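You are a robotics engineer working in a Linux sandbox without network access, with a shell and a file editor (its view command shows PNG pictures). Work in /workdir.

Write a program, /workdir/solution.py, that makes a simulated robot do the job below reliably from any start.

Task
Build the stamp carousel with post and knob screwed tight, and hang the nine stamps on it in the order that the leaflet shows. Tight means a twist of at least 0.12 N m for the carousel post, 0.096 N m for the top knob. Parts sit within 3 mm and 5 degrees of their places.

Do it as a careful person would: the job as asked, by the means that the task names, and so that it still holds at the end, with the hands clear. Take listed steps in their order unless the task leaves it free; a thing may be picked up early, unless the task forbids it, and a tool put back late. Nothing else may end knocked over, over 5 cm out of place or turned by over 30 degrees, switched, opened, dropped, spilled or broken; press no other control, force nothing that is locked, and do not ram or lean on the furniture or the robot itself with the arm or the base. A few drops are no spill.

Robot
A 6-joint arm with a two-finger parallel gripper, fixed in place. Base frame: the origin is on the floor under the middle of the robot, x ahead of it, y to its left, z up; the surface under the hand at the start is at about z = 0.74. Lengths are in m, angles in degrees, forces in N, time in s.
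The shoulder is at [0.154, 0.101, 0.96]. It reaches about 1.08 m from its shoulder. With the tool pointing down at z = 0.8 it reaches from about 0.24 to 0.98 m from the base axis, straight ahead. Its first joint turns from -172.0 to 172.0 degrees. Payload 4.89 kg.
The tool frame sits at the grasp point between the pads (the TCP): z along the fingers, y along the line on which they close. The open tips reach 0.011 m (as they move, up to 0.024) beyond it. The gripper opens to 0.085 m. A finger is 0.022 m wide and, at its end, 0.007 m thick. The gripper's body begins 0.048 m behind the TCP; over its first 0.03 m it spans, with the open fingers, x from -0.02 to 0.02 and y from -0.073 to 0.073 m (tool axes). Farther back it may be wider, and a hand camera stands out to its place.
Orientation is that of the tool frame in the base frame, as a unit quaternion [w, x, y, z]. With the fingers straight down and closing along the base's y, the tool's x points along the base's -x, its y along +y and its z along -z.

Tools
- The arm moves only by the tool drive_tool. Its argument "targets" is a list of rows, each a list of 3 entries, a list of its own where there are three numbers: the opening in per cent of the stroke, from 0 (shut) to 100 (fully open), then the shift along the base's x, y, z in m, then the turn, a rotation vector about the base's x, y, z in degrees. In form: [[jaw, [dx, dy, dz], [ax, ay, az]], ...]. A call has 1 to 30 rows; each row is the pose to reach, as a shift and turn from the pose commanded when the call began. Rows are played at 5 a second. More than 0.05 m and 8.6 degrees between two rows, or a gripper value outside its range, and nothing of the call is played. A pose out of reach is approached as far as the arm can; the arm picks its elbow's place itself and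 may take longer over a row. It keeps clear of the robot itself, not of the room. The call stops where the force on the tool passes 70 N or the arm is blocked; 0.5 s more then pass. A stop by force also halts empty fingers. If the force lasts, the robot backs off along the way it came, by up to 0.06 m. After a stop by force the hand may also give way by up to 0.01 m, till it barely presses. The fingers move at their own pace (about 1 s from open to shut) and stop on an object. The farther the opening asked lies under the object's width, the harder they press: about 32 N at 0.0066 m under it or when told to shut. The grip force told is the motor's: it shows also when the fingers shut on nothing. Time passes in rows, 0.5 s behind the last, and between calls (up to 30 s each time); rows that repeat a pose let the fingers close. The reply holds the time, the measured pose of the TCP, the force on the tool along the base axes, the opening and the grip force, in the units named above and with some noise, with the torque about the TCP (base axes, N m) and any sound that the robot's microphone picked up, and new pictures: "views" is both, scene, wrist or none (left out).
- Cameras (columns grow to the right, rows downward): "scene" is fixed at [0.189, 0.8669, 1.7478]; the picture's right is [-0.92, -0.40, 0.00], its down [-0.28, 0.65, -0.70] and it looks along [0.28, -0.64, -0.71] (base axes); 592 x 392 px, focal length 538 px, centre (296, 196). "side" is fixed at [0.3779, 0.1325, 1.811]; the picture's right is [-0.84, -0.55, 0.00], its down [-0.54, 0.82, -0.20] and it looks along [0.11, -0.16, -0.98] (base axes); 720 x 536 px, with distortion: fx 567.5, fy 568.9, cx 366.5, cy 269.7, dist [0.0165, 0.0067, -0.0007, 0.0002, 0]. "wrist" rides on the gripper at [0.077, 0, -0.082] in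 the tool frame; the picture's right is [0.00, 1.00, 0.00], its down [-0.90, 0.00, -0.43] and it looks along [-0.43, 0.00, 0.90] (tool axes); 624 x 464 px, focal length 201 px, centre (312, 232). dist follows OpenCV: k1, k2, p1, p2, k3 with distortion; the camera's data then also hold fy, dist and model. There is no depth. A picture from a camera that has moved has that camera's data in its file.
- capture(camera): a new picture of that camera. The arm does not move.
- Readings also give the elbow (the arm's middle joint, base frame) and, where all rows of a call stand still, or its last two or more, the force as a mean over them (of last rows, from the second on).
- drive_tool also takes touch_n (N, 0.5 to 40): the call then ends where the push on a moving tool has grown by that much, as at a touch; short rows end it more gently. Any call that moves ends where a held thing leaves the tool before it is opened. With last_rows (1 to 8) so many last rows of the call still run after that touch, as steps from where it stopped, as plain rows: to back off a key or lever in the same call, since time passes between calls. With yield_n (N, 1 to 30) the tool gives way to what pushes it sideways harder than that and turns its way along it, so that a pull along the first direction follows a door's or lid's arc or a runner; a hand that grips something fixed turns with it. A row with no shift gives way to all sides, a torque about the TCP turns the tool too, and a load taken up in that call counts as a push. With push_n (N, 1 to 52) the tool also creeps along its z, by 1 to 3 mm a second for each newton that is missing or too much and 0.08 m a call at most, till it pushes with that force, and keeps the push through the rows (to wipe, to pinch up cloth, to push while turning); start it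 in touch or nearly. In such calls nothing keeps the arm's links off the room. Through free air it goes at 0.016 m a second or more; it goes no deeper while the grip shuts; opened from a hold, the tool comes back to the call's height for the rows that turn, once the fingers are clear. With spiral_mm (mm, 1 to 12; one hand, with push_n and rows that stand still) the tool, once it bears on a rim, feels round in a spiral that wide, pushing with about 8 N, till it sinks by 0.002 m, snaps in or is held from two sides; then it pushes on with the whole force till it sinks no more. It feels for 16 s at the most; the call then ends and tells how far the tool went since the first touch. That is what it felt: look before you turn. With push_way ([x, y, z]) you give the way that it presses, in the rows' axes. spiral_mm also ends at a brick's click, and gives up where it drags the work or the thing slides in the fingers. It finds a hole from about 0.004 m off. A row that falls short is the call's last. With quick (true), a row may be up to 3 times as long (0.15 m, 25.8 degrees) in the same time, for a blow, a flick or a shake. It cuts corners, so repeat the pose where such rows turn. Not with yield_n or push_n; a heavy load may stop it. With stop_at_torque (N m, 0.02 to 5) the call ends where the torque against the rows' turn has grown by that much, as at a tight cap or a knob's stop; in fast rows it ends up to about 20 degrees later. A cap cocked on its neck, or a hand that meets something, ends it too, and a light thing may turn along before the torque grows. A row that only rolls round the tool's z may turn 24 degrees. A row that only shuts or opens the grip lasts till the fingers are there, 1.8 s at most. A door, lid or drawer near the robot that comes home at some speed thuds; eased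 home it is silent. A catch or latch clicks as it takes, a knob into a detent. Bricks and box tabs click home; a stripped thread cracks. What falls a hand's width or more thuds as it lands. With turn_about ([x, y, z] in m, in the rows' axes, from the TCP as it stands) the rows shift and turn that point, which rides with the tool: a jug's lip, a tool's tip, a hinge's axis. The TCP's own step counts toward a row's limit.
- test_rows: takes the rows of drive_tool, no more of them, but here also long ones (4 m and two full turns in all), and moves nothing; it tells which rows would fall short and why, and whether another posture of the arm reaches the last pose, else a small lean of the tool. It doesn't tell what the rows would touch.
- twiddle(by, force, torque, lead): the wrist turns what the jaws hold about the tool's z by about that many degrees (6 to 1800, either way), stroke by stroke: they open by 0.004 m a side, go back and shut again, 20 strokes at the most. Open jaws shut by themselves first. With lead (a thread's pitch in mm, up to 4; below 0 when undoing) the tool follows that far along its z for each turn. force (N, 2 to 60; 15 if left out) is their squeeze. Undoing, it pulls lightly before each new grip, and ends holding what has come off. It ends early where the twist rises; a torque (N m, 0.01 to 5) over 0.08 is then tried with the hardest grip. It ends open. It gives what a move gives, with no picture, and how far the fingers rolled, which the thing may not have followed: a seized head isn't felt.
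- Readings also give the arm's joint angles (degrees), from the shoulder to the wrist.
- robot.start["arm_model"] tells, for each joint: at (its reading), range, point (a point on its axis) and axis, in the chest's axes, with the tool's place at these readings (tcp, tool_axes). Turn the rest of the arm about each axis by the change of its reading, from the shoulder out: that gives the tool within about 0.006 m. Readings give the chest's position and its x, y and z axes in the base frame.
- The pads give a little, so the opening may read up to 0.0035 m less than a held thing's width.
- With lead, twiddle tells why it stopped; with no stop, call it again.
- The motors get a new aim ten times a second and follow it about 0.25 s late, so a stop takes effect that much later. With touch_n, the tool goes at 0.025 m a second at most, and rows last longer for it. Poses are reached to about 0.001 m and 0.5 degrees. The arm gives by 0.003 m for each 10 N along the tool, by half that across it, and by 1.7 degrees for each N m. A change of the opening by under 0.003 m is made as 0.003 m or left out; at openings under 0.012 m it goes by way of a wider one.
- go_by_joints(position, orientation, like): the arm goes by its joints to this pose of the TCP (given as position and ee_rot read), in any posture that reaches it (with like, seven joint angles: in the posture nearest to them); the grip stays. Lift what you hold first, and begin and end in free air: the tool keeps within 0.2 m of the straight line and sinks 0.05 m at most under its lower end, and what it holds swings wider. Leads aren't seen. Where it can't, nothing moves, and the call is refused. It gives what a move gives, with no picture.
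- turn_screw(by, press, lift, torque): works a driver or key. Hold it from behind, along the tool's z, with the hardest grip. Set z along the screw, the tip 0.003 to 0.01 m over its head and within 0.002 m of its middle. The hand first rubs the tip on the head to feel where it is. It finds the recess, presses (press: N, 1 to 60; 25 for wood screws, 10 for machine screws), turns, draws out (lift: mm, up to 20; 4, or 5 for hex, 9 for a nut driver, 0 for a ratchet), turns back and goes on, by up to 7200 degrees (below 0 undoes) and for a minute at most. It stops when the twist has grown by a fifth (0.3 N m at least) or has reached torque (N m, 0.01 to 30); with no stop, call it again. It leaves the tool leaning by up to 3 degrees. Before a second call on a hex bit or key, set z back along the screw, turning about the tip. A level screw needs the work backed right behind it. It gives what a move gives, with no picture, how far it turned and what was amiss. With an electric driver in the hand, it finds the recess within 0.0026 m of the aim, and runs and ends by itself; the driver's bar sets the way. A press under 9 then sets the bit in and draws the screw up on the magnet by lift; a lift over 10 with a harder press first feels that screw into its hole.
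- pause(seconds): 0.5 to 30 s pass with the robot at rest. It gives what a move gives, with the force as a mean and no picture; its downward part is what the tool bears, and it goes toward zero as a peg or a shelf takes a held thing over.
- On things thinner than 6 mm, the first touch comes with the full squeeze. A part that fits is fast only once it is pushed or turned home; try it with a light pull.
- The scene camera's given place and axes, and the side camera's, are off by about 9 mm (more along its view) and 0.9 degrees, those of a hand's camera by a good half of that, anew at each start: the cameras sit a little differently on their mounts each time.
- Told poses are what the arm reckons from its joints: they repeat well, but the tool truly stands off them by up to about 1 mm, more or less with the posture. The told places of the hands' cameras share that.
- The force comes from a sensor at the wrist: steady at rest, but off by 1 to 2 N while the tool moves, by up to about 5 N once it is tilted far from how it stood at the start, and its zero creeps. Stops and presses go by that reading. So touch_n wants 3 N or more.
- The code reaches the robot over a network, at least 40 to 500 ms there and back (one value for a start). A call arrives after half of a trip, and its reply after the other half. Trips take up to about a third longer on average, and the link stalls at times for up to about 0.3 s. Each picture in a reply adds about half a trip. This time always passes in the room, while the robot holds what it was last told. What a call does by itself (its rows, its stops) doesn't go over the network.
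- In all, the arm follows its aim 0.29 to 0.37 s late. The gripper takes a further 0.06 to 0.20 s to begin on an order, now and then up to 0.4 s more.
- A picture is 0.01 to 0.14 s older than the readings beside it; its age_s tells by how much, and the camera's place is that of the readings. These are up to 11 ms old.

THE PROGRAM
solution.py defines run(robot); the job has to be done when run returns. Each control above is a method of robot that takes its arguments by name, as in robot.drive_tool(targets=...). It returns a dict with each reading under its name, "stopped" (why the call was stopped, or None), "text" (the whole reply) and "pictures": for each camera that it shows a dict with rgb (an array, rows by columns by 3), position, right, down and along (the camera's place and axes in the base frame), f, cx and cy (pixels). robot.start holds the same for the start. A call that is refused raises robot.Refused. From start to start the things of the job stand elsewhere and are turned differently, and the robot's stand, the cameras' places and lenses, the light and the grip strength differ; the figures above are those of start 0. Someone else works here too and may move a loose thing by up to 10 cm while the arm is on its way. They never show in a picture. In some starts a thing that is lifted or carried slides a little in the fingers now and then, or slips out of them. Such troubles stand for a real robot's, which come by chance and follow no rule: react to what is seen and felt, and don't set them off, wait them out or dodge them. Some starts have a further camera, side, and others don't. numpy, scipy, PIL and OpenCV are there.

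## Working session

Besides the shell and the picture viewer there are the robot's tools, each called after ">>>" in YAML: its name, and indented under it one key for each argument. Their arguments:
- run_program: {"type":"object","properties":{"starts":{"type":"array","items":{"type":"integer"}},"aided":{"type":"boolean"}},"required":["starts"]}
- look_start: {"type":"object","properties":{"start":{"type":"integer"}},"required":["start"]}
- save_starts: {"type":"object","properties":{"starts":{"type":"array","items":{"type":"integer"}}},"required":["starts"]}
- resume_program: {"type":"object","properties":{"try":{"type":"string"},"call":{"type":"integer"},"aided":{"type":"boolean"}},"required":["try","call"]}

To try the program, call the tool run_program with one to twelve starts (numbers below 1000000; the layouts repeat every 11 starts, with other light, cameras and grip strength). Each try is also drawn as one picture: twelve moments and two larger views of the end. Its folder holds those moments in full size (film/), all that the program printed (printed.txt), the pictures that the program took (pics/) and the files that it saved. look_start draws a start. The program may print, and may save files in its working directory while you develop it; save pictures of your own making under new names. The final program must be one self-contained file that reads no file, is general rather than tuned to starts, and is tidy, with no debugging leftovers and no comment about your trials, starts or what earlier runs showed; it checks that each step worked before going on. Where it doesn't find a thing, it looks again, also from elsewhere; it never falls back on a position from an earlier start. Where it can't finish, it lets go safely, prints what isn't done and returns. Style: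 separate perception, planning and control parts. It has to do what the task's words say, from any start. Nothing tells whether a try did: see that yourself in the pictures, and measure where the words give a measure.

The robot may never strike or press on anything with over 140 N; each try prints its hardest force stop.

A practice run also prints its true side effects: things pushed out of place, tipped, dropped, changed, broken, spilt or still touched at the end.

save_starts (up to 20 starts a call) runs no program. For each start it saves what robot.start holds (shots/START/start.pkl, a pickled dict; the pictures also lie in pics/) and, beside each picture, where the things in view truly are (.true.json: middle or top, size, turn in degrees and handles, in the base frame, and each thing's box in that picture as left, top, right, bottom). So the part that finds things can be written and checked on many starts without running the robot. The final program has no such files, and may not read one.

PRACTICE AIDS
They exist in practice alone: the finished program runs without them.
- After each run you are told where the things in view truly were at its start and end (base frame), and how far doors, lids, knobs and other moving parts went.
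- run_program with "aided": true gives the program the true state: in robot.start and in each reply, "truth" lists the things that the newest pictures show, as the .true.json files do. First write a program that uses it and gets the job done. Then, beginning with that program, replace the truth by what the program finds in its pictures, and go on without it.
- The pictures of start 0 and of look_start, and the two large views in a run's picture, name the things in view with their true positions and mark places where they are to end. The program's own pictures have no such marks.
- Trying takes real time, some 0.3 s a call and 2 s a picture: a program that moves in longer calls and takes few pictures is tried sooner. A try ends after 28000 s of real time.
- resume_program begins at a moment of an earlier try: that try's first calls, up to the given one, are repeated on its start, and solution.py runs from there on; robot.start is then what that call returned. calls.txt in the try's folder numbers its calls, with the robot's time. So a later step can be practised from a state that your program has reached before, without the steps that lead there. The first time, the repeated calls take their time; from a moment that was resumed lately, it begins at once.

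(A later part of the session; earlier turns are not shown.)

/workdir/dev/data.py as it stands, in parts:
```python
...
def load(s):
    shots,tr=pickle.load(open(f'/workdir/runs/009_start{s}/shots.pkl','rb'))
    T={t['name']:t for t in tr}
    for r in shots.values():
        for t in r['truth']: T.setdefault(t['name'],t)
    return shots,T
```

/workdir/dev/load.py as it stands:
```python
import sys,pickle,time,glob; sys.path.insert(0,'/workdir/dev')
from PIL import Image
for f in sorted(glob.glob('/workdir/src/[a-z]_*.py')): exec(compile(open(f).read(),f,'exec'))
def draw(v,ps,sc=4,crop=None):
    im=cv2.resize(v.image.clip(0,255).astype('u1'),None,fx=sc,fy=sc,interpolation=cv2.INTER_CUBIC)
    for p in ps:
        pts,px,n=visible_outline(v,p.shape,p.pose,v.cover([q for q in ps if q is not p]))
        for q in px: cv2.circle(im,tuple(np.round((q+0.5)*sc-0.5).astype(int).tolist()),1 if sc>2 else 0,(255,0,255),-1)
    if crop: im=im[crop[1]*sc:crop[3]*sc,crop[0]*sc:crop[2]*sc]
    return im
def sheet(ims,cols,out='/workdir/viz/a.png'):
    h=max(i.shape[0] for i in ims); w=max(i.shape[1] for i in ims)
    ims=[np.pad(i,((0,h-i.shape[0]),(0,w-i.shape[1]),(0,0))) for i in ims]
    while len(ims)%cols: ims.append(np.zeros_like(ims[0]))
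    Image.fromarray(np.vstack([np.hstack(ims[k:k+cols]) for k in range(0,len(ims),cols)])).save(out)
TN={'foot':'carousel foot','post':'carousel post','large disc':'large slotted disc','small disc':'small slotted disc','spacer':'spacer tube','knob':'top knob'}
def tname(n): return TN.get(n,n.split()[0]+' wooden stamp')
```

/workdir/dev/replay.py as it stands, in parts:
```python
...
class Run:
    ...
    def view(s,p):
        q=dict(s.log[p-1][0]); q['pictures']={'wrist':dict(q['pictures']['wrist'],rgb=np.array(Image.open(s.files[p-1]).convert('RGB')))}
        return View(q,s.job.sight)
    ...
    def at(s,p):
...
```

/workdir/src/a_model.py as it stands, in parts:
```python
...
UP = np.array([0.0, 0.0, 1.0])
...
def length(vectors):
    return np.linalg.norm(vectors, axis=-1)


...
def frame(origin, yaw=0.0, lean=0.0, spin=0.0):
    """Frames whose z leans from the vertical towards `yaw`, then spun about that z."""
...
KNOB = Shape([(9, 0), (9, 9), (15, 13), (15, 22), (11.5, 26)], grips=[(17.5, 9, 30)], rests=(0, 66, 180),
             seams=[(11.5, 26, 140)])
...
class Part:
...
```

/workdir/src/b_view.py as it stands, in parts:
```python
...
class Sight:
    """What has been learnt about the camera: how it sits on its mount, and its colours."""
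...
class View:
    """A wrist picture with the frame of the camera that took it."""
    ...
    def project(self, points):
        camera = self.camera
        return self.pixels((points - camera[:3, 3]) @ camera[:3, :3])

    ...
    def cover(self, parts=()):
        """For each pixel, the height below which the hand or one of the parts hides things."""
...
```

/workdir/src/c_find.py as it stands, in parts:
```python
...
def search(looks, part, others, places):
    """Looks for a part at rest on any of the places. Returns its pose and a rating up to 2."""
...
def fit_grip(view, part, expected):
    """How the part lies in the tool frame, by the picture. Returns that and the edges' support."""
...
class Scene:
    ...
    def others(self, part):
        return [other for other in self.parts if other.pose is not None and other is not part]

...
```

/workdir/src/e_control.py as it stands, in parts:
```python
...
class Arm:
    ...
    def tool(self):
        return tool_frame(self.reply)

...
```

View /workdir/runs/028_start81/film.png

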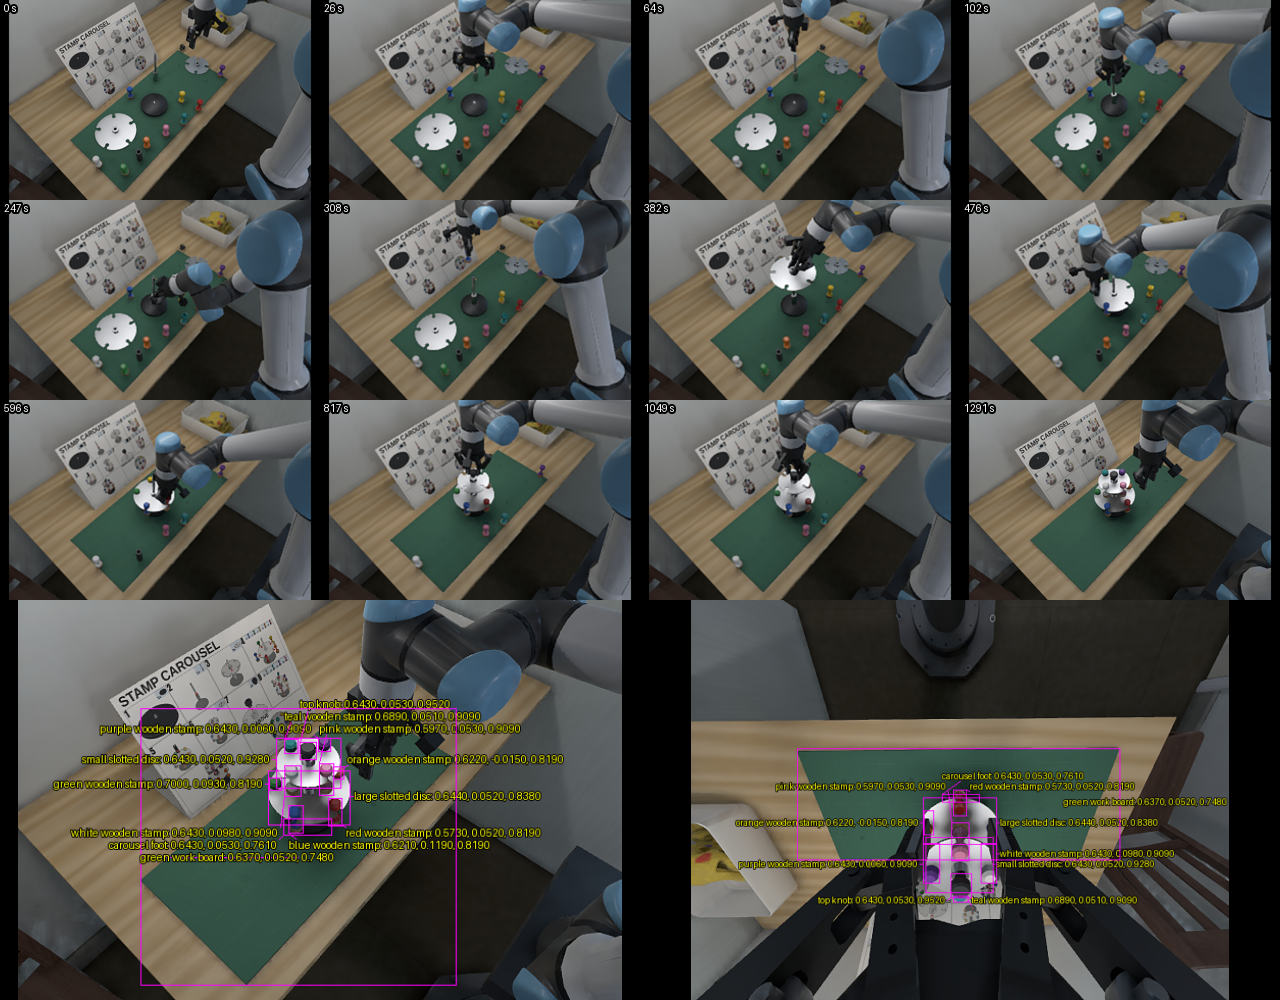

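```bash
cd /workdir; for f in runs/02[0-8]*/log.txt; do grep -H "grip knob" $f | awk '$0~/, 0\.9[5-9]/' | head -1| sed 's/runs.//; s/.log.txt: *[0-9.]* c[0-9]* / /' | cut -c1-150; done; for k in post "large disc" spacer "small disc" knob; do echo $k $(grep -l "drive_tool $k.*chest axes" runs/02*/log.txt | sed 's/runs.//; s/.log.txt//'); done; cat src/e_control.py
```

```text
020_start46 p143  grip knob 0.80 d [-0.0, -0.7, -0.4] th -1.5 w 0.0294 [0.6486, -0.0999, 0.9767] lean 1.3 ERR [0.6, -0.9, -1.3] tilt 0 yaw 109.0
020_start47 p458  grip knob 0.79 d [0.6, 0.6, -0.2] th -2.2 w 0.0296 [0.7442, -0.0427, 0.9777] lean 2.3 ERR [0.2, 1.3, 0.7] tilt 0 yaw -29.0
026_start54 p96  grip knob 0.77 d [-0.2, -0.5, -0.1] th -0.8 w 0.0293 [0.7968, -0.0998, 0.9773] lean 1.0 ERR [-1.2, -0.8, -0.7] tilt 0 yaw -100.0
026_start55 p59  grip knob 0.95 d [1.1, -0.1, -0.7] th -2.4 w 0.029 [0.5961, 0.0021, 0.9773] lean 2.6 ERR [0.1, 0.1, 0.3] tilt 0 yaw -102.0
026_start58 p60  grip knob 0.80 d [1.4, 0.3, -0.1] th -2.7 w 0.0294 [0.7441, -0.0481, 0.9768] lean 2.8 ERR [-1.9, 0.9, 0.8] tilt 0 yaw 18.0
026_start59 p51  grip knob 0.94 d [0.6, 0.4, -0.3] th -2.4 w 0.0291 [0.6471, 0.0535, 0.9767] lean 2.5 ERR [0.1, 1.5, -0.3] tilt 1 yaw 123.0
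026_start60 p54  grip knob 0.75 d [-0.1, -0.5, 0.1] th -1.6 w 0.0301 [0.6468, -0.0487, 0.9764] lean 2.1 ERR [0.8, -0.7, -0.6] tilt 1 yaw 45.0
026_start61 p67  grip knob 0.77 d [-0.1, 1.1, 0.0] th -2.2 w 0.0301 [0.7471, -0.0462, 0.9753] lean 2.0 ERR [0.1, 0.8, -0.7] tilt 1 yaw -160.0
026_start62 p62  grip knob 0.84 d [0.4, 0.1, -0.2] th -2.5 w 0.0296 [0.7465, 0.0533, 0.9761] lean 2.4 ERR [0.5, 0.3, -0.9] tilt 0 yaw 7.0
026_start63 p43  grip knob 0.76 d [1.4, -0.3, -0.3] th -2.0 w 0.0293 [0.7471, -0.05, 0.9771] lean 1.8 ERR [0.1, -2.0, 0.1] tilt 0 yaw 103.0
027_start53 p63  grip knob 0.89 d [0.3, 0.9, 0.3] th -2.4 w 0.0296 [0.7466, -0.0451, 0.9763] lean 2.4 ERR [0.6, 0.9, 0.3] tilt 0 yaw 95.0
027_start56 p85  grip knob 0.83 d [1.0, -0.4, -0.1] th -2.5 w 0.0295 [0.6957, -0.0984, 0.977] lean 2.7 ERR [-1.3, -0.4, -0.0] tilt 0 yaw 116.0
027_start57 p98  grip knob 0.85 d [-1.8, -0.6, 0.2] th -2.5 w 0.0299 [0.6479, -0.0995, 0.9765] lean 2.3 ERR [-0.1, -0.5, -0.5] tilt 0 yaw 91.0
027_start64 p239  grip knob 0.75 d [0.2, 0.7, 0.2] th -3.6 w 0.0297 [0.748, -0.0485, 0.9762] lean 3.5 ERR [1.0, 0.5, 0.2] tilt 0 yaw 106.0
027_start65 p120  grip knob 0.77 d [-1.4, -0.0, 0.1] th -2.1 w 0.0296 [0.8001, -0.0982, 0.977] lean 1.9 ERR [1.1, -0.2, 0.0] tilt 0 yaw 39.0
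027_start66 p98  grip knob 0.90 d [0.1, 0.2, -0.1] th -2.3 w 0.0293 [0.5974, 0.0021, 0.9752] lean 2.1 ERR [-0.6, 0.1, -0.8] tilt 0 yaw -100.0
027_start69 p250  grip knob 0.85 d [1.7, 0.4, 0.2] th -1.5 w 0.0296 [0.7455, -0.0478, 0.9761] lean 1.4 ERR [-0.5, 0.2, -0.9] tilt 0 yaw -94.0
027_start70 p79  grip knob 0.75 d [0.5, 0.2, -0.2] th -3.3 w 0.0291 [0.6468, 0.0553, 0.9765] lean 3.1 ERR [-0.2, 1.3, 0.5] tilt 0 yaw 109.0
028_start71 p53  grip knob 0.78 d [0.4, 0.3, 0.3] th -1.5 w 0.03 [0.6456, -0.0479, 0.9769] lean 1.5 ERR [-1.4, 0.1, -0.1] tilt 1 yaw 90.0
028_start72 p50  grip knob 0.80 d [0.8, 0.5, -0.6] th -2.5 w 0.0293 [0.746, -0.0473, 0.9774] lean 2.6 ERR [-1.0, 0.7, 0.4] tilt 0 yaw -145.0
028_start73 p62  grip knob 0.81 d [-0.1, -0.7, 0.1] th -2.5 w 0.0297 [0.7478, 0.0501, 0.9766] lean 2.6 ERR [0.8, -0.9, -0.4] tilt 0 yaw 83.0
028_start74 p61  grip knob 0.70 d [2.5, 0.4, -4.5] th -2.0 w 0.0295 [0.7448, -0.0469, 0.9815] lean 1.6 ERR [-3.2, 0.1, 2.5] tilt 19 yaw 24.0
028_start75 p56  grip knob 0.83 d [0.2, -0.1, -0.4] th -2.1 w 0.0297 [0.7457, -0.0506, 0.9779] lean 2.0 ERR [-1.3, -0.6, 0.9] tilt 0 yaw 105.0
028_start76 p57  grip knob 0.76 d [0.6, 0.8, 0.1] th -1.9 w 0.0291 [0.796, -0.0964, 0.976] lean 1.9 ERR [-1.0, 1.6, -1.0] tilt 0 yaw -80.0
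028_start77 p60  grip knob 0.85 d [0.4, 0.5, 0.2] th -2.8 w 0.0292 [0.5976, 0.0028, 0.9774] lean 2.8 ERR [0.6, 0.8, 0.4] tilt 1 yaw -116.0
028_start78 p53  grip knob 0.80 d [-0.3, 0.6, 0.5] th -2.2 w 0.0296 [0.6976, -0.0971, 0.9761] lean 2.5 ERR [0.6, 0.9, -0.9] tilt 1 yaw 116.0
028_start79 p61  grip knob 0.80 d [0.2, 0.8, 0.5] th -2.2 w 0.0295 [0.6466, -0.0949, 0.9756] lean 2.1 ERR [-0.4, 1.1, -1.4] tilt 0 yaw 109.0
028_start80 p54  grip knob 0.76 d [-0.1, -0.5, 1.0] th -2.5 w 0.03 [0.7472, -0.0495, 0.9756] lean 2.7 ERR [-0.8, -0.5, -0.4] tilt 0 yaw -1.0
028_start81 p54  grip knob 0.84 d [2.2, 0.6, -1.5] th -2.8 w 0.0292 [0.6482, 0.0533, 0.9785] lean 2.9 ERR [0.2, 0.3, 1.5] tilt 0 yaw 109.0
post
large disc 026_start54 026_start60 028_start75 028_start78 028_start79
spacer 020_start46 026_start61 027_start57 027_start69 027_start70 028_start72 028_start75 028_start76 028_start78
small disc 028_start75 028_start80 028_start81
knob 028_start74 028_start81


# ======================================================================================
# Control
# ======================================================================================

class Arm:
    """Moves the hand, keeps the latest readings and watches over what it holds."""

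    ROWS_PER_CALL = 20

    def __init__(self, robot, sight):
        self.robot, self.sight, self.reply = robot, sight, robot.start
        self.opening = STROKE
        self.load = None
        self.bumped = False

    @property
    def tool(self):
        return tool_frame(self.reply)

    @property
    def hand(self):
        tool, joints = self.tool, self.reply["joint angles"]
        rough_yaw = joints[0] - joints[-1]
        yaw = rough_yaw + wrap(bearing(tool[:3, 1]) - 90 - rough_yaw)
        return np.array([*tool[:3, 3], yaw, np.degrees(np.arctan2(tool[:3, 2] @ heading(yaw), -tool[2, 2]))])

    @property
    def load_pose(self):
        return self.tool @ self.load.grip

    def _call(self, control, **arguments):
        try:
            self.reply = getattr(self.robot, control)(**arguments)
        except self.robot.Refused as refusal:
            raise Trouble(f"the robot refused: {refusal}") from refusal
        stopped = self.reply["stopped"] or ("out of reach" if "out of reach" in self.reply["text"] else "")
        if self.load and ("left the tool" in stopped or self.reply["width"] < self.load.width - 6 * MM):
            self.load = None
            raise Trouble("it slipped out of the fingers")
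        return stopped

    def _row(self, shift=(0, 0, 0), turn=(0, 0, 0)):
        return [float(100 * self.opening / STROKE), [float(v) for v in shift], [float(v) for v in turn]]

    def _play(self, hands, **options):
        """Plays the poses as rows. Returns why it was stopped, or an empty text."""
        for first in range(0, len(hands), self.ROWS_PER_CALL):
            tool, frames = self.tool, hand_frame(hands[first:first + self.ROWS_PER_CALL])
            turns = Rotation.from_matrix(frames[:, :3, :3] @ tool[:3, :3].T).as_rotvec(degrees=True)
            rows = [self._row(shift, turn) for shift, turn in zip(frames[:, :3, 3] - tool[:3, 3], turns)]
            stopped = self._call("drive_tool", targets=rows + rows[-1:], **options)
            if stopped:
                return stopped
        return ""

    def move(self, waypoints, step=0.035):
        """Goes through free air, pausing at each corner so as not to cut it; by feel if the last move was stopped."""
        hands, here = [], self.hand
        for waypoint in waypoints:
            if waypoint is waypoints[-1] or np.any(np.abs(waypoint - here) > [MM, MM, MM, 0.5, 0.5]):
                hands += [*between([here, waypoint], step, 7.5), waypoint, waypoint]
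                here = waypoint
        stopped = self._play(np.array(hands[:-1]), **({"touch_n": 15} if self.bumped else {}))
        self.bumped = bool(stopped) or length(self.hand[:3] - here[:3]) > 5 * MM
        if self.bumped:
            raise Trouble(f"the hand did not get to its goal: {stopped}")

    def trim(self, goal):
        """Sets the hand exactly on a pose that it is already close to."""
        for _ in range(3):
            if np.all(np.abs(goal - self.hand) < [0.25 * MM, 0.25 * MM, MM, 0.4, 0.25]):
                return
            self.move([goal], 0.02)

    def feel(self, goal, force=4.0, step=4 * MM):
        """Goes slowly to the goal or up to a touch. Returns whether it touched."""
        return bool(self._play(between([self.hand, goal], step, 3), touch_n=force))

    def wriggle_down(self, width):
        """Feels round in a spiral, pressing lightly downwards, until the load sinks."""
        self._call("drive_tool", targets=[self._row()] * 3, push_n=6, push_way=[0, 0, -1], spiral_mm=width / MM)

    def set_opening(self, opening):
        """Opens or shuts the fingers in place. Returns the width between them."""
        self.load, self.opening = None, min(opening, STROKE)
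        self._call("drive_tool", targets=[self._row()] * 3)
        return self.reply["width"]

    def look(self):
        self._call("drive_tool", targets=[self._row()], views="wrist")
        return View(self.reply, self.sight)

    def twiddle(self, angle, lead, torque):
        """Turns what is between the fingers clockwise, stroke by stroke.

        Returns why it stopped early, if it did, and the twist that it met there.
        """
        self.load = None
        stopped = self._call("twiddle", by=angle, force=20, torque=torque, lead=lead)
        self.opening = self.reply["width"]
        slip = re.search(r"about (\d+\.\d+) N m", stopped)
        return stopped, float(slip[1]) if slip else torque * ("twist" in stopped)

    def wrench(self, axis, angle, torque):
        """Turns clockwise about the vertical through a point, up to the torque."""
        rows = [self._row(turn=(0, 0, -turned)) for turned in np.linspace(0, angle, 31)[1:]]
        pivot = (axis - self.hand[:3]) * [1, 1, 0]
        self._call("drive_tool", targets=rows, turn_about=pivot.tolist(), stop_at_torque=torque)

    def twist(self, axis):
        """The torque about the vertical through a point, as the wrist reads it."""
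        return self.reply["wrist_torque"][2] + np.cross(self.hand[:3] - axis, self.reply["ft_force"])[2]

    def tighten(self, axis, angle):
        """Turns clockwise in small steps until the twist leaps at the thread's end. Returns the twist it held."""
        slack, twists = self.twist(axis), []
        for _ in range(int(angle / 2)):
            pivot = (axis - self.hand[:3]) * [1, 1, 0]
            rows = [self._row(turn=(0, 0, -turned)) for turned in (1, 2, 2, 2)]
            self._call("drive_tool", targets=rows, turn_about=pivot.tolist())
            twists.append(self.twist(axis) - slack)
            if len(twists) > 1 and twists[-1] > min(np.median(twists[:-1]) + 0.13, 0.36):
                break
        return np.convolve(twists, [0.5, 0.5], "valid").max()
```

```bash
cd /workdir; cat > dev/tw.py <<'EOF'
import glob,re,sys
for d in sorted(glob.glob('/workdir/runs/02[6-9]*')+glob.glob('/workdir/runs/03*')):
    L=open(d+'/log.txt').read().split('\n')
    tw=[l.split()[4] for l in L if '  twist ' in l and 'yaw' in l]
    t=[re.sub(r'.*\] 0\.01\d* ','',l)[:62] for l in L if 'twiddle' in l and ('N m' in l or 'twist' in l)][:1]
    ys=[l.split()[-1] for l in L if ' carousel ' in l and 'ERR' in l]
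    print(d[-11:],t and t[0][-22:],' '.join(x[:-1] for x in tw),'|',' '.join(y[:-2] for y in ys))
EOF
python3 dev/tw.py; for r in 028_start75 028_start78 028_start79 028_start72 028_start80 028_start76; do grep -B3 -A3 "chest axes" runs/$r/log.txt | grep -v "^--" | cut -c1-175 | sed 's/chest axes.*//' ; echo; done | grep -v "follow\|turn \|measure"
```

```text
026_start53 []  | 
026_start54 ue asked for 310.0 []  0.06 0.22 0.23 0.32 0.36 0.25 0.27 0.44 | -90 -90 -90 -90 -90 -90 -90 -90
026_start55 at about 0.14 N m 350. 0.03 0.18 0.08 0.11 0.15 0.14 0.16 0.33 | -90 -90 -90 -90
026_start56 []  | 
026_start57 []  | 
026_start58 at about 0.12 N m 310. -0.05 0.04 0.02 0.04 0.06 0.10 0.15 0.11 0.14 0.13 0.22 0.21 0.16 | -90 -90 -90 -91 -91
026_start59 ue asked for 289.0 []  -0.14 0.12 0.11 0.16 0.13 0.15 0.42 | -90 -90 -90 -90
026_start60 at about 0.10 N m 310. -0.06 -0.00 0.11 0.02 0.09 0.12 0.14 0.14 0.14 0.16 0.17 0.22 0.13 | -90 -90 -91 -91 -91
026_start61 ue asked for 310.0 []  0.15 0.33 0.34 0.35 0.33 0.41 0.37 0.37 0.54 | -90 -90 -90 -90 -91 -91
026_start62 ue asked for 300.0 []  -0.20 -0.01 -0.02 -0.02 -0.00 0.13 | -90 -90 -90 -90
026_start63 ue asked for 460.0 []  0.26 0.49 0.49 0.48 0.54 0.49 0.47 0.60 0.63 | -90 -92 -92 -92 -92
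027_start53 ue asked for 387.0 []  -0.13 0.03 0.12 0.13 0.16 0.10 0.08 0.12 0.10 0.26 | -90 -90 -90 -91 -91
027_start56 at about 0.10 N m 530. 0.05 0.17 0.19 0.18 0.20 0.23 0.24 0.20 0.27 0.25 0.22 0.29 0.29 | -90 -90 -90 -90 -90 -90 -90 -91 -91 -91 -91 -91 -91 -91 -91 -91 -91
027_start57 at about 0.12 N m 310. 0.02 0.18 0.18 0.19 0.20 0.26 0.25 0.22 0.20 0.35 | -90 -90 -90 -90 -90 -90 -90 -90 -90 -90 -90
027_start64 at about 0.10 N m 310. 0.05 0.18 0.16 0.16 0.21 0.23 0.28 0.23 0.28 0.27 0.22 0.30 0.31 | -90 -90 -90 -90 -90 -90 -90 -90 -90 -90 -90 -90 -91 -91 -91 -91 -91 -91
027_start65 at about 0.12 N m 378. 0.01 0.07 0.13 0.16 0.15 0.15 0.17 0.16 0.20 0.16 0.18 0.18 0.15 | -90 -90 -90 -90 -90 -90 -90 -90 -90 -91 -91
027_start66 at about 0.12 N m 310. 0.02 0.11 0.14 0.15 0.16 0.21 0.22 0.17 0.20 0.19 0.39 | -90 -90 -90 -90 -90 -90 -90 -91 -91 -91
027_start69 at about 0.12 N m 309. -0.10 0.07 0.05 0.11 0.09 0.05 0.06 0.10 0.11 0.29 | -90 -90 -90 -90 -90 -90 -90 -90 -90 -90 -90 -90 -90 -90 -90 -90
027_start70 at about 0.11 N m 300. 0.03 0.16 0.16 0.20 0.18 0.16 0.20 0.23 0.13 0.19 0.20 0.19 0.19 | -90 -91 -91 -91 -91 -91 -91 -91 -91
028_start71 at about 0.13 N m 413. -0.13 -0.02 -0.02 0.05 0.04 0.09 0.08 0.05 0.17 0.22 | -90 -91 -91 -91 -91 -91
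028_start72 at about 0.12 N m 310. 0.20 0.33 0.38 0.40 0.41 0.45 0.43 0.38 0.52 0.52 0.61 | -90 -90 -90 -90
028_start73 at about 0.12 N m 264. -0.05 0.06 0.08 0.13 0.14 0.15 0.13 0.14 0.14 0.14 0.24 0.26 0.27 | -90 -91 -91 -91
028_start74 at about 0.11 N m 429. 0.00 0.12 0.14 0.20 0.24 0.28 0.25 0.25 0.24 0.27 0.24 0.17 0.27 | -90 -92 -92 -92 -92 -92 -92
028_start75 ue asked for 293.0 []  -0.09 0.05 0.14 0.18 0.13 0.14 0.37 | -90 -90 -90 -90
028_start76 at about 0.08 N m 530. -0.36 -0.26 -0.23 -0.24 -0.33 -0.25 -0.17 -0.23 -0.16 -0.15 -0.10 | -90 -91 -91 -91
028_start77 at about 0.11 N m 377. 0.16 0.28 0.27 0.28 0.29 0.31 0.29 0.28 0.27 0.28 0.25 0.13 0.22 0.18 0.31 0.40 0.35 0.37 0.43 0.43 0.42 0.35 0.30 0.28 0.10 0.21 | -90 -91 -91 -91
028_start78 at about 0.09 N m 530. 0.12 0.19 0.28 0.27 0.27 0.29 0.33 0.29 0.20 0.27 0.25 0.27 0.27 | -90 -91 -91 -91
028_start79 ue asked for 308.0 []  0.15 0.25 0.24 0.27 0.25 0.28 0.26 0.29 0.43 | -90 -90 -90 -91 -91
028_start80 ue asked for 300.0 []  0.14 0.30 0.32 0.28 0.34 0.36 0.53 | -90 -90 -90 -90 -90
028_start81 ue asked for 342.0 []  0.07 0.22 0.24 0.23 0.28 0.27 0.30 0.45 | -90 -90 -85 -85
 338.6 c97 p23  grip large disc 0.97 d [0.7, 0.7, -0.1] th 0.6 w 0.0279 [0.7461, -0.0501, 0.9741] lean 0.6 spin -0.2 ERR [-0.9, -0.1, 1.1] tilt 0 yaw -162.0
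 349.6 c102 p23    drive_tool large disc [0.7515, -0.0446, 0.8954] [-1.2, 0.1, -1.1] 0.0276 stopped in row 5: the force on the tool changed by as much a  [] 
 350.5 c103 p24  grip large disc 0.93 d [-0.9, -0.7, -0.4] th -0.4 w 0.0276 [0.7468, -0.0499, 0.8758] lean 0.3 spin -4.1 ERR [-0.2, 0.1, 0.8] tilt 1 yaw -166.0
 371.8 c104 p24    drive_tool large disc [0.7516, -0.0449, 0.8589] [4.1, 8.4, 2.4] 0.0276   [] 
 372.8 c105 p24    drive_tool large disc [0.7515, -0.0448, 0.8588] [0.5, 0.7, -1.0] 0.0276 stopped in row 3: the force on the tool changed by as much a  [] 
 372.8 c105 p24  seated [0.7, -0.4, 0.6] [0.752, -0.045, 0.859, 48.862, -31.483]
 619.3 c218 p45  grip spacer 1.00 d [-0.1, 0.0, 1.4] th -0.4 w 0.0228 [0.7467, -0.0491, 0.9977] lean 0.4 ERR [-0.3, -1.1, -1.3] tilt 1 yaw -76.0
 629.8 c223 p45    drive_tool spacer [0.7466, -0.0496, 0.939] [0.4, 1.7, 0.1] 0.0228 stopped in row 4: the force on the tool changed by as much a  [] 
 630.8 c224 p46  grip spacer 0.96 d [-0.1, -0.0, 0.2] th 0.1 w 0.0228 [0.7465, -0.0498, 0.9061] lean 0.1 ERR [-0.5, -0.8, -0.9] tilt 1 yaw -75.0
 653.6 c225 p46    drive_tool spacer [0.7437, -0.0497, 0.9151] [10.1, 2.0, 6.5] 0.0228   [] 
 654.7 c226 p46    drive_tool spacer [0.7452, -0.0496, 0.9151] [5.7, 1.4, 0.3] 0.0228 stopped in row 3: the force on the tool changed by as much a  [] 
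 654.7 c226 p46  seated [0.5, -0.4, -1.4] [0.745, -0.05, 0.915, 0.572, 0.341]
 686.0 c239 p49  grip small disc 0.91 d [1.0, -0.1, -0.8] th -0.4 w 0.0273 [0.7457, -0.0492, 0.975] lean 0.4 spin -0.7 ERR [-1.3, -0.2, 1.0] tilt 0 yaw -1.0
 692.3 c243 p49    drive_tool small disc [0.7477, -0.0498, 0.9658] [0.0, 0.5, -0.8] 0.0273 stopped in row 7: the force on the tool changed by as much a  [] 
 693.2 c244 p50  grip small disc 0.89 d [-0.3, 0.0, 0.3] th 0.2 w 0.0273 [0.7471, -0.0499, 0.9479] lean 0.2 spin 0.2 ERR [-0.9, -0.9, 0.9] tilt 0 yaw 0.0
 712.8 c245 p50    drive_tool small disc [0.7477, -0.0496, 0.9467] [-1.3, 0.5, 6.8] 0.0273   [] 
 713.9 c246 p50    drive_tool small disc [0.7476, -0.0496, 0.9467] [0.0, 0.0, 1.3] 0.0273 stopped in row 3: the force on the tool changed by as much a  [] 
 713.9 c246 p50  seated [0.9, -0.1, 0.7] [0.748, -0.05, 0.947, 0.344, -0.0]

 416.1 c112 p24  grip large disc 0.95 d [0.8, 0.2, -0.4] th 0.3 w 0.0272 [0.6964, -0.0981, 0.9747] lean 0.5 spin -5.1 ERR [0.4, 1.9, 0.7] tilt 0 yaw -167.0
 429.1 c117 p24    drive_tool large disc [0.7017, -0.0905, 0.877] [1.2, 0.3, -4.4] 0.0272 stopped in row 10: the force on the tool changed by as much   [] 
 430.2 c118 p25  grip large disc 1.00 d [-0.0, -0.1, 0.3] th -0.0 w 0.0272 [0.6969, -0.0967, 0.8575] lean 0.1 spin 0.1 ERR [-0.1, 1.3, 0.5] tilt 0 yaw -162.0
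 450.1 c119 p25    drive_tool large disc [0.7019, -0.0899, 0.8582] [1.7, -2.6, 3.6] 0.0272   [] 
 451.3 c120 p25    drive_tool large disc [0.702, -0.0899, 0.858] [0.9, -0.4, -0.5] 0.0272 stopped in row 3: the force on the tool changed by as much a  [] 
 451.3 c120 p25  seated [0.2, 0.8, 0.5] [0.702, -0.09, 0.858, 53.356, -32.51]
 730.5 c234 p46  grip spacer 1.00 d [0.1, 0.7, 0.7] th -1.1 w 0.0228 [0.6972, -0.096, 0.9984] lean 1.1 ERR [1.2, 1.0, -1.6] tilt 0 yaw -106.0
 737.7 c238 p46    drive_tool spacer [0.6978, -0.0977, 1.003] [1.0, 0.4, -2.2] 0.0228 stopped in row 8: the force on the tool changed by as much a  [] 
 738.8 c239 p47  grip spacer 0.98 d [-0.8, -0.2, 0.4] th 0.4 w 0.0228 [0.6979, -0.0972, 0.9703] lean 0.3 ERR [0.9, 0.8, -1.7] tilt 1 yaw -106.0
 752.1 c240 p47    drive_tool spacer [0.6975, -0.0979, 0.9237] [0.5, 0.9, -0.9] 0.0228   [] 
 753.8 c241 p47    drive_tool spacer [0.6975, -0.0977, 0.9146] [1.1, 0.1, 0.6] 0.0228 stopped in row 5: the force on the tool changed by as much a  [] 
 753.8 c241 p47  seated [0.5, -0.1, -1.4] [0.698, -0.098, 0.915, 0.344, -1.146]

 378.9 c115 p24  grip large disc 0.99 d [1.4, 0.8, -0.3] th 0.1 w 0.0271 [0.6447, -0.0964, 0.9744] lean 0.3 spin -0.1 ERR [-1.3, 0.6, 0.4] tilt 0 yaw -162.0
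 391.1 c120 p24    drive_tool large disc [0.6536, -0.0947, 0.8806] [0.2, -0.7, -2.1] 0.0271 stopped in row 9: the force on the tool changed by as much a  [] 
 392.0 c121 p25  grip large disc 1.00 d [0.1, 0.3, 0.2] th -0.1 w 0.0271 [0.646, -0.0961, 0.8608] lean 0.4 spin -0.0 ERR [-1.0, 0.9, 0.8] tilt 0 yaw -162.0
 414.4 c122 p25    drive_tool large disc [0.6534, -0.0955, 0.8583] [-0.3, 2.5, 4.1] 0.0271   [] 
 415.6 c123 p25    drive_tool large disc [0.6534, -0.0956, 0.8583] [0.8, 0.4, 0.8] 0.0271 stopped in row 2: the force on the tool changed by as much a  [] 
 415.6 c123 p25  seated [-0.4, -0.7, 1.1] [0.653, -0.096, 0.858, 18.914, -32.012]

 607.6 c207 p43  grip spacer 0.98 d [-0.3, 0.3, 0.9] th -0.8 w 0.0236 [0.7468, -0.0475, 0.9971] lean 0.8 ERR [-0.2, 0.5, -1.9] tilt 1 yaw -90.0
 614.1 c211 p43    drive_tool spacer [0.7462, -0.0476, 1.0025] [1.5, 0.2, -0.2] 0.0236 stopped in row 8: the force on the tool changed by as much a  [] 
 615.1 c212 p44  grip spacer 1.00 d [-0.4, 0.3, 0.5] th 0.3 w 0.0236 [0.7467, -0.0471, 0.9698] lean 0.2 ERR [0.7, 0.9, -2.2] tilt 1 yaw -90.0
 628.2 c213 p44    drive_tool spacer [0.7463, -0.0477, 0.9234] [0.3, 0.2, 0.8] 0.0236   [] 
 629.8 c214 p44    drive_tool spacer [0.7463, -0.0475, 0.9139] [0.2, -0.2, 1.4] 0.0236 stopped in row 5: the force on the tool changed by as much a  [] 
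 629.8 c214 p44  seated [0.9, 0.2, -1.3] [0.746, -0.048, 0.914, -0.114, -1.031]

 748.8 c240 p50  grip small disc 0.96 d [0.8, -0.6, -0.5] th -0.3 w 0.0283 [0.7468, -0.0495, 0.9748] lean 0.1 spin 0.2 ERR [-1.2, -0.5, 0.8] tilt 0 yaw 0.0
 756.3 c244 p50    drive_tool small disc [0.7485, -0.0483, 0.9656] [0.1, 0.6, -2.0] 0.0283 stopped in row 7: the force on the tool changed by as much a  [] 
 757.5 c245 p51  grip small disc 0.94 d [-0.2, 0.1, 0.0] th 0.2 w 0.0283 [0.7475, -0.0491, 0.9478] lean 0.1 spin 0.1 ERR [-0.5, -1.1, 0.8] tilt 0 yaw 0.0
 777.6 c246 p51    drive_tool small disc [0.7483, -0.0473, 0.9463] [-1.8, 0.2, 5.9] 0.0283   [] 
 779.0 c247 p51    drive_tool small disc [0.7483, -0.0477, 0.9463] [-0.1, 0.5, 0.5] 0.0283 stopped in row 3: the force on the tool changed by as much a  [] 
 779.0 c247 p51  seated [0.4, 0.2, 0.8] [0.748, -0.048, 0.946, 13.327, -0.937]

 789.7 c230 p47  grip spacer 0.98 d [-0.1, 0.3, 1.7] th -0.3 w 0.0227 [0.796, -0.0965, 0.9969] lean 0.4 ERR [0.0, 0.5, -2.1] tilt 1 yaw -74.0
 802.4 c235 p47    drive_tool spacer [0.7961, -0.0971, 0.9398] [4.1, -1.7, 0.3] 0.0227 stopped in row 4: the force on the tool changed by as much a  [] 
 803.6 c236 p48  grip spacer 0.94 d [-2.0, 0.1, 1.6] th 1.1 w 0.0227 [0.7976, -0.0969, 0.9049] lean 1.1 ERR [1.6, 1.1, -3.1] tilt 0 yaw -74.0
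 826.6 c237 p48    drive_tool spacer [0.7967, -0.0982, 0.9143] [2.5, 2.1, 5.6] 0.0224   [] 
 828.0 c238 p48    drive_tool spacer [0.7965, -0.0979, 0.9144] [0.6, 0.8, 0.8] 0.0224 stopped in row 2: the force on the tool changed by as much a  [] 
 828.0 c238 p48  seated [0.6, -0.3, -2.8] [0.796, -0.098, 0.914, -1.032, -0.918]
```

```bash
cd /workdir; grep -A22 "== knob" runs/028_start74/log.txt | head -34| cut -c1-200; sed -n 95,225p src/a_model.py; cat > dev/k1.py <<'EOF'
exec(open('/workdir/dev/replay.py').read())
ims=[]
for n,p in (('028_start81',54),('028_start74',61),('028_start77',60),('028_start72',50),('026_start59',51),('028_start80',54)):
    r=Run(n); j=r.at(p); v=r.view(p); k=r.P['knob']; g=j.arm.load.grip
    g2,s=fit_grip(v,k,g)
    k.pose=v.tool@g2
    c=v.project(k.middle).astype(int)
    ims.append(draw(v,[k],5,(c[0]-42,c[1]-38,c[0]+42,c[1]+38)))
sheet(ims,3)
EOF
python3 dev/k1.py
```

```text
 844.8 c269 p57 == knob
 850.5 c271 p58  follow knob 1 False 1.21 [0.6409, -0.3803, 0.7597] lean 65.7 ERR [1.9, -2.3, 0.7] tilt 0 yaw 106.0
 859.4 c274 p59  follow knob 2 False 1.46 [0.6387, -0.3785, 0.7571] lean 19.6 ERR [-0.3, -0.5, -1.9] tilt 0 yaw 106.0
 865.7 c276 p60  follow knob 3 True 1.59 [0.6387, -0.3794, 0.7571] lean 19.6 ERR [-0.3, -1.4, -1.9] tilt 0 yaw 106.0
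 875.7 c279 p60  took knob [0.64, -0.373, 0.775, 82.41, -19.581]  off [0.2, -0.6, 0.0] 0.0295 [-0.6, 0.6, 1.4]
 886.1 c282 p61  grip knob 0.70 d [2.5, 0.4, -4.5] th -2.0 w 0.0295 [0.7448, -0.0469, 0.9815] lean 1.6 ERR [-3.2, 0.1, 2.5] tilt 19 yaw 24.0
 893.3 c286 p61    drive_tool knob [0.7495, -0.0478, 0.9774] [0.4, 0.6, 1.5] 0.0295 stopped in row 4: the force on the tool changed by as much a  [] 
 894.6 c287 p62  grip knob 0.65 d [-1.1, -0.2, 0.6] th 4.5 w 0.0295 [0.748, -0.0476, 0.9629] lean 4.8 ERR [-2.0, -0.6, 1.9] tilt 17 yaw 24.0
 912.8 c288 p62    drive_tool knob [0.7493, -0.0474, 0.9764] [0.0, -0.6, 5.5] 0.0295   [] chest axes: [[1.0, 0.0, 0.0001], [0.0, 1.0, 0.0], [-0.0001, 0.0, 1.0]]
 914.1 c289 p62    drive_tool knob [0.7492, -0.0471, 0.9765] [0.0, 0.9, 1.8] 0.0295 stopped in row 2: the force on the tool changed by as much a  [] 
 915.4 c290 p63  grip knob 0.55 d [0.6, -0.2, -0.0] th -0.1 w 0.0295 [0.7473, -0.0471, 0.962] lean 4.5 ERR [-1.7, -0.1, 2.0] tilt 11 yaw 25.0
 915.4 c290 p63 RECOVER knob Trouble: it does not lie in the fingers as it should ['mount_knob', 'screw_on', 'slip_on', 'check_grip']
 915.4 c290 p63  set_down knob None
 927.0 c293 p63    drive_tool knob [0.6484, -0.1784, 0.7766] [0.5, 0.7, 0.6] 0.0295 stopped in row 7: the force on the tool changed by as much a  [] 
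 932.9 c296 p64  follow knob 1 False 1.45 [0.6536, -0.1793, 0.7588] lean 65.5 ERR [2.6, -1.3, -0.2] tilt 0 yaw 24.0
 961.1 c305 p68  carousel 4 True [0.7466, -0.0468, 0.7606] lean 0.0 ERR [-0.4, 0.2, -0.4] tilt 0 yaw -92.0
 961.1 c305 p68  turn large disc 5 0.4 true 0
 961.1 c305 p68  turn small disc 0 0.3 true 0
 961.1 c305 p68  measure blue stamp 4 1.64 [0.4, -0.4, -1.3] [0.7246, 0.0196, 0.8186] lean 0.0 ERR [-0.4, -0.4, -0.4] tilt 0 yaw 23.0
 961.1 c305 p68  measure green stamp 4 1.85 [0.7, -0.2, -0.9] [0.803, -0.0053, 0.8186] lean 0.0 ERR [-0.0, -0.3, -0.4] tilt 1 yaw 68.0
 961.1 c305 p68  measure yellow stamp 4 1.93 [0.8, -0.4, -0.7] [0.8035, -0.0876, 0.8186] lean 0.0 ERR [-0.5, -0.6, -0.4] tilt 0 yaw 68.0
 961.1 c305 p68  measure orange stamp 4 1.58 [0.5, -0.1, -1.5] [0.7254, -0.1135, 0.8186] lean 0.0 ERR [-0.6, 0.5, -0.4] tilt 1 yaw -123.0
 961.1 c305 p68  measure red stamp 4 1.95 [0.2, -0.2, -1.4] [0.6766, -0.0473, 0.8186] lean 0.0 ERR [-0.4, -0.3, -0.4] tilt 0 yaw 97.0
--
 980.8 c311 p71 == knob
 987.0 c313 p72  follow knob 8 True 1.74 [0.651, -0.178, 0.7586] lean 0.0 ERR [0.0, -0.0, -0.4] tilt 0 yaw 24.0
 995.6 c315 p72  took knob [0.651, -0.178, 0.777, 0.0, 0.0]  off [0.1, 0.4, 0.7] 0.03 [-0.1, 0.5, 1.1]
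1006.0 c318 p73  grip knob 0.75 d [-0.0, 0.2, 0.3] th -2.1 w 0.03 [0.747, -0.0469, 0.9764] lean 1.8 ERR [0.0, 0.1, -0.6] tilt 0 yaw 24.0
1010.1 c320 p73    drive_tool knob [0.7477, -0.047, 0.9772] [-0.1, 0.8, 0.6] 0.03 stopped in row 5: the force on the tool changed by as much a  [] 
1010.1 c320 p73  seated [0.6, 0.1, 0.1] [0.748, -0.047, 0.977, -0.229, -2.177]
1067.3 c326 p73    twiddle None [0.7467, -0.047, 0.9695] [-0.3, 0.7, 0.5] 0.0439  540.0 [] 
1110.5 c328 p73    twiddle None [0.7466, -0.047, 0.9687] [-0.3, 1.1, 0.8] 0.0439  540.0 [] 
1158.1 c332 p73    twiddle None [0.7462, -0.0469, 0.9688] [-0.3, 0.3, 0.7] 0.0444  540.0 [] 
1202.0 c335 p73    twiddle None [0.7466, -0.0471, 0.9694] [0.7, 0.6, 0.4] 0.0439 the twist at the wrist rose to the torque asked for 480.0 [] 
    return points @ np.swapaxes(frames[..., :3, :3], -1, -2) + frames[..., None, :3, 3]


def invert(one_frame):
    return np.linalg.inv(one_frame)


def lean_of(one_frame):
    return np.degrees(np.arccos(np.clip(one_frame[2, 2], -1, 1)))


def is_lying(pose):
    return 30 < lean_of(pose) < 150


def ring(radius, height, count=36):
    return radius * heading(np.arange(count) * 360.0 / count) + height * UP


class Shape:
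    """A turned part, drawn as (radius, height) from its bottom to its top.

    grips: (height on the axis, how far the finger tips may pass it, width there).
    rests: the leans at which it can rest on a table. perches: those at which it may lie on other things.
    painted: the heights that bear its colour.
    seams: (radius, height, up to what distance it shows) of the edges within the silhouette.
    """

    def __init__(self, profile, grips=(), rests=(0,), perches=(0, 12, 24, 60, 75, 90, 105, 120, 180),
                 painted=(0, 999), seams=()):
        self.profile = np.array(profile, float) * MM
        self.grips = np.array(grips, float) * MM
        self.rests, self.perches = rests, perches
        self.painted, self.seams = np.array(painted) * MM, np.array(seams) * MM
        self.radius, self.height = self.profile.max(0)
        self.ends = np.outer([0, self.height], UP)
        self.rings = np.array([ring(r, z) for r, z in self.profile])
        self.sections = [i for i in range(len(self.profile) - 1) if self.profile[i + 1, 1] > self.profile[i, 1]]
        self.skin = self._skin()

    def radius_at(self, height):
        return np.interp(height, self.profile[:, 1], self.profile[:, 0], left=0, right=0)

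    def rest_height(self, lean):
        """Height of the part's bottom centre above the surface on which it rests."""
        lean = np.radians(lean)
        return np.max(self.profile[:, 0] * np.sin(lean) - self.profile[:, 1] * np.cos(lean))

    def distance(self, points):
        """Distance from the part of points given in its own frame."""
        radial, height = length(points[..., :2]), points[..., 2]
        nearest = np.full(radial.shape, np.inf)
        for i in self.sections:
            (r0, z0), (r1, z1) = self.profile[i:i + 2]
            out, over = radial - max(r0, r1), np.maximum(z0 - height, height - z1)
            gap = np.hypot(np.maximum(out, 0), np.maximum(over, 0)) + np.minimum(np.maximum(out, over), 0)
            nearest = np.minimum(nearest, gap)
        return nearest

    def outline(self, eye):
        """Points of the silhouette seen from `eye`, and the directions that lead out of it."""
        corners = np.vstack([[0, 0], self.profile, [0, self.height]])
        runs = np.diff(corners, axis=0)
        normals = unit(runs[:, ::-1] * [1, -1])
        offsets = (normals * corners[:-1]).sum(1) - normals[:, 1] * eye[2]
        points, outward = [], []
        for start, run, normal, offset in zip(corners, runs, normals, offsets):
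            reach = normal[0] * length(eye[:2])
            if reach > abs(offset):
                count = max(1, int(length(run) / (2.5 * MM)))
                stations = start + run * ((np.arange(count) + 0.5) / count)[:, None]
                for side in (-1, 1):
                    way = heading(bearing(eye) + side * np.degrees(np.arccos(offset / reach)))
                    points.append(stations[:, :1] * way + stations[:, 1:] * UP)
                    outward.append(np.tile(normal[0] * way + normal[1] * UP, (count, 1)))
        for i, (radius, height) in enumerate(self.profile):
            if runs[i, 0] * runs[i + 1, 1] > runs[i, 1] * runs[i + 1, 0] + 1e-12:
                ways = ring(1.0, 0.0, int(np.clip(radius / (0.35 * MM), 16, 150)))
                facing = normals[i:i + 2, :1] * (ways @ eye) > offsets[i:i + 2, None]
                ways = ways[facing[0] != facing[1]]
                rim = radius * ways + height * UP
                across = unit(np.cross(np.cross(UP, ways), rim - eye))
                middle = normals[i] + normals[i + 1]
                points.append(rim)
                outward.append(across * np.sign((across * (middle[0] * ways + middle[1] * UP)).sum(1))[:, None])
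        return np.vstack(points), np.vstack(outward)

    def inner_edges(self, eye):
        """Points of the seams that are seen from `eye`, and the directions across them."""
        rim = np.reshape([ring(r, z) for r, z, distance in self.seams if length(eye - z * UP) < distance], (-1, 3))
        rays = rim[:, None] + np.arange(2, 120, 2)[:, None] * MM * unit(eye - rim)[:, None]
        rim = rim[np.all(length(rays[..., :2]) > self.radius_at(rays[..., 2]), 1)]
        return rim, unit(np.cross(np.cross(UP, rim), rim - eye))

    def _skin(self):
        corners = np.vstack([[0, 0], self.profile, [0, self.height]])
        rings = []
        for start, end in zip(corners, corners[1:]):
            for radius, height in np.linspace(start, end, 1 + int(length(end - start) / (18 * MM)), endpoint=False):
                rings.append(ring(radius, height, 1 + int(radius / (2 * MM))))
        return np.vstack(rings)


class Disc(Shape):
    """A plate with a hub and keyholes round its rim; the first keyhole lies along its x."""

    PLATE, KEYHOLE = 3 * MM, 7.5 * MM

    def __init__(self, radius, slots):
        super().__init__([(radius, 0), (radius, 3), (13.5, 3), (13.5, 20)], grips=[(19, 14.5, 27)],
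                         perches=(0, 12, 24, 38, 52))
        self.slots = slots
        self.slot_pitch = 360.0 / slots
        self.slot_radius = self.radius - 15 * MM
        mouth = np.degrees(11 * MM / self.radius)
        rim = heading(np.linspace(mouth, self.slot_pitch - mouth, 20))
        hole = heading(np.linspace(60, 300, 13))
        sides = np.array([(along, side * 5.4, 0) for along in (7, 9, 11) for side in (-1, 1)]) * MM
        points = np.vstack([self.radius * rim, np.vstack([self.KEYHOLE * hole, sides]) + [self.slot_radius, 0, 0]])
        outward = np.vstack([rim, -hole, -unit(sides * [0, 1, 0])])
        turns = frame(np.zeros(3), np.arange(slots) * self.slot_pitch)
        self.edges = apply(turns, points).reshape(-1, 3) + self.PLATE * UP, apply(turns, outward).reshape(-1, 3)

    def outline(self, eye):
        """The edges of the plate's upper face, which stand out more than its silhouette."""
        points, outward = self.edges
        across = unit(np.cross(np.cross(UP, outward), points - eye))
        return points, across * np.sign((across * outward).sum(1))[:, None]


class Edge:
```

View /workdir/viz/a.png

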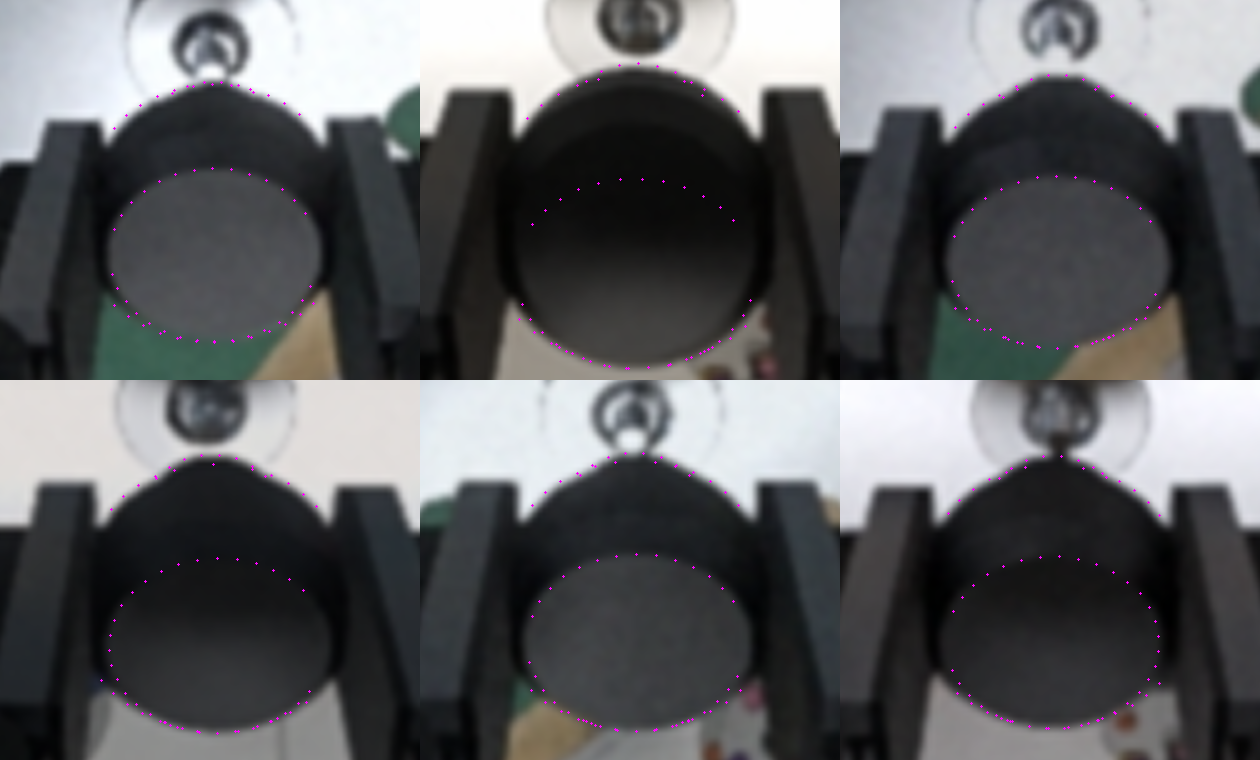

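```bash
cd /workdir; cat > dev/k2.py <<'EOF'
exec(open('/workdir/dev/replay.py').read())
import re
from scipy.optimize import minimize
data=[]
for d in sorted(glob.glob('/workdir/runs/02[678]*')):
    if not os.path.exists(d+'/log.pkl'): continue
    L=open(d+'/log.txt').read().split('\n'); r=Run(d.split('/')[-1]); k=r.P['knob']; got=0
    for l in L:
        m=re.search(r' p(\d+)  (grip|follow) knob.*?\[([\d., -]+)\] lean ([\d.]+) ERR (\[.*?\]) tilt (\d+)',l)
        if not m or np.abs(eval(m[5])).max()>2.6: continue
        p=int(m[1]); tilt=int(m[6])
        j=r.at(p); v=r.view(p)
        if m[2]=='grip':
            if tilt>0: continue
            g,s=fit_grip(v,k,j.arm.load.grip); pose=v.tool@g; mid=pose[:3,3]+pose[:3,2]*0.013
            pose=frame(mid-0.013*UP); cover=v.cover(); kind='grip'
        else:
            if abs(float(m[4])-tilt)>3 or got>1 or p==len(r.log): continue
            j=r.at(p+1)
            if k.pose is None: j=r.at(p)
            if k.pose is None or length(k.middle-eval('['+m[3]+']'))>0.004: continue
            pose=k.pose.copy(); cover=v.cover(j.scene.others(k)); kind='t%d'%tilt; got+=1
        # crop to save memory
        c=np.round(v.project(pose[:3,3]+pose[:3,2]*0.013)).astype(int)
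        if c.min()<50 or c[0]>570 or c[1]>410: continue
        v.image=v.image[c[1]-50:c[1]+50,c[0]-50:c[0]+50].copy(); cover=cover[c[1]-50:c[1]+50,c[0]-50:c[0]+50].copy(); v.centre=v.centre-(c-50)
        v.sight=Sight(v.sight.mount.copy())
        data.append((kind,v.__dict__,cover,pose,d[-11:],p))
print(len(data),[x[0] for x in data])
pickle.dump([(k,{a:(b.mount if a=='sight' else b) for a,b in v.items() if a not in('slopes','labels','_share')},c,p,n,q) for k,v,c,p,n,q in data],open('/workdir/dev/knob.pkl','wb'))
EOF
time python3 dev/k2.py; cat > dev/k3.py <<'EOF'
exec(open('/workdir/dev/replay.py').read())
data=[]
for k,d,c,p,n,q in pickle.load(open('/workdir/dev/knob.pkl','rb')):
    v=View.__new__(View); v.__dict__.update(d); v.sight=Sight(d['sight']); data.append((k,v,c,p,n,q))
if __name__=='__main__':
    ims=[draw(v,[Part('k',KNOB,'black',p)],6,(30,30,70,70)) for k,v,c,p,n,q in data if k!='grip' and k!='t0'][:12]+[draw(v,[Part('k',KNOB,'black',p)],6,(30,30,70,70)) for k,v,c,p,n,q in data if k=='t0'][:6]
    sheet(ims,6)
EOF
python3 dev/k3.py
```

```text
80 ['t0', 'grip', 't0', 'grip', 't66', 'grip', 't0', 'grip', 't0', 't180', 'grip', 'grip', 't66', 't0', 't0', 't0', 't0', 'grip', 't0', 'grip', 't0', 'grip', 't0', 't0', 'grip', 't0', 'grip', 't0', 't0', 'grip', 'grip', 't0', 'grip', 't0', 'grip', 't0', 'grip', 't0', 'grip', 'grip', 't66', 'grip', 't0', 'grip', 't0', 't0', 'grip', 't66', 't0', 'grip', 't0', 't0', 'grip', 't0', 'grip', 't0', 'grip', 't0', 't0', 'grip', 't0', 'grip', 't0', 'grip', 't0', 't0', 'grip', 't66', 'grip', 't0', 't0', 't0', 'grip', 't0', 'grip', 't0', 'grip', 't66', 't66', 'grip']
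real	0m14.376s
user	0m14.210s
sys	0m0.192s
```

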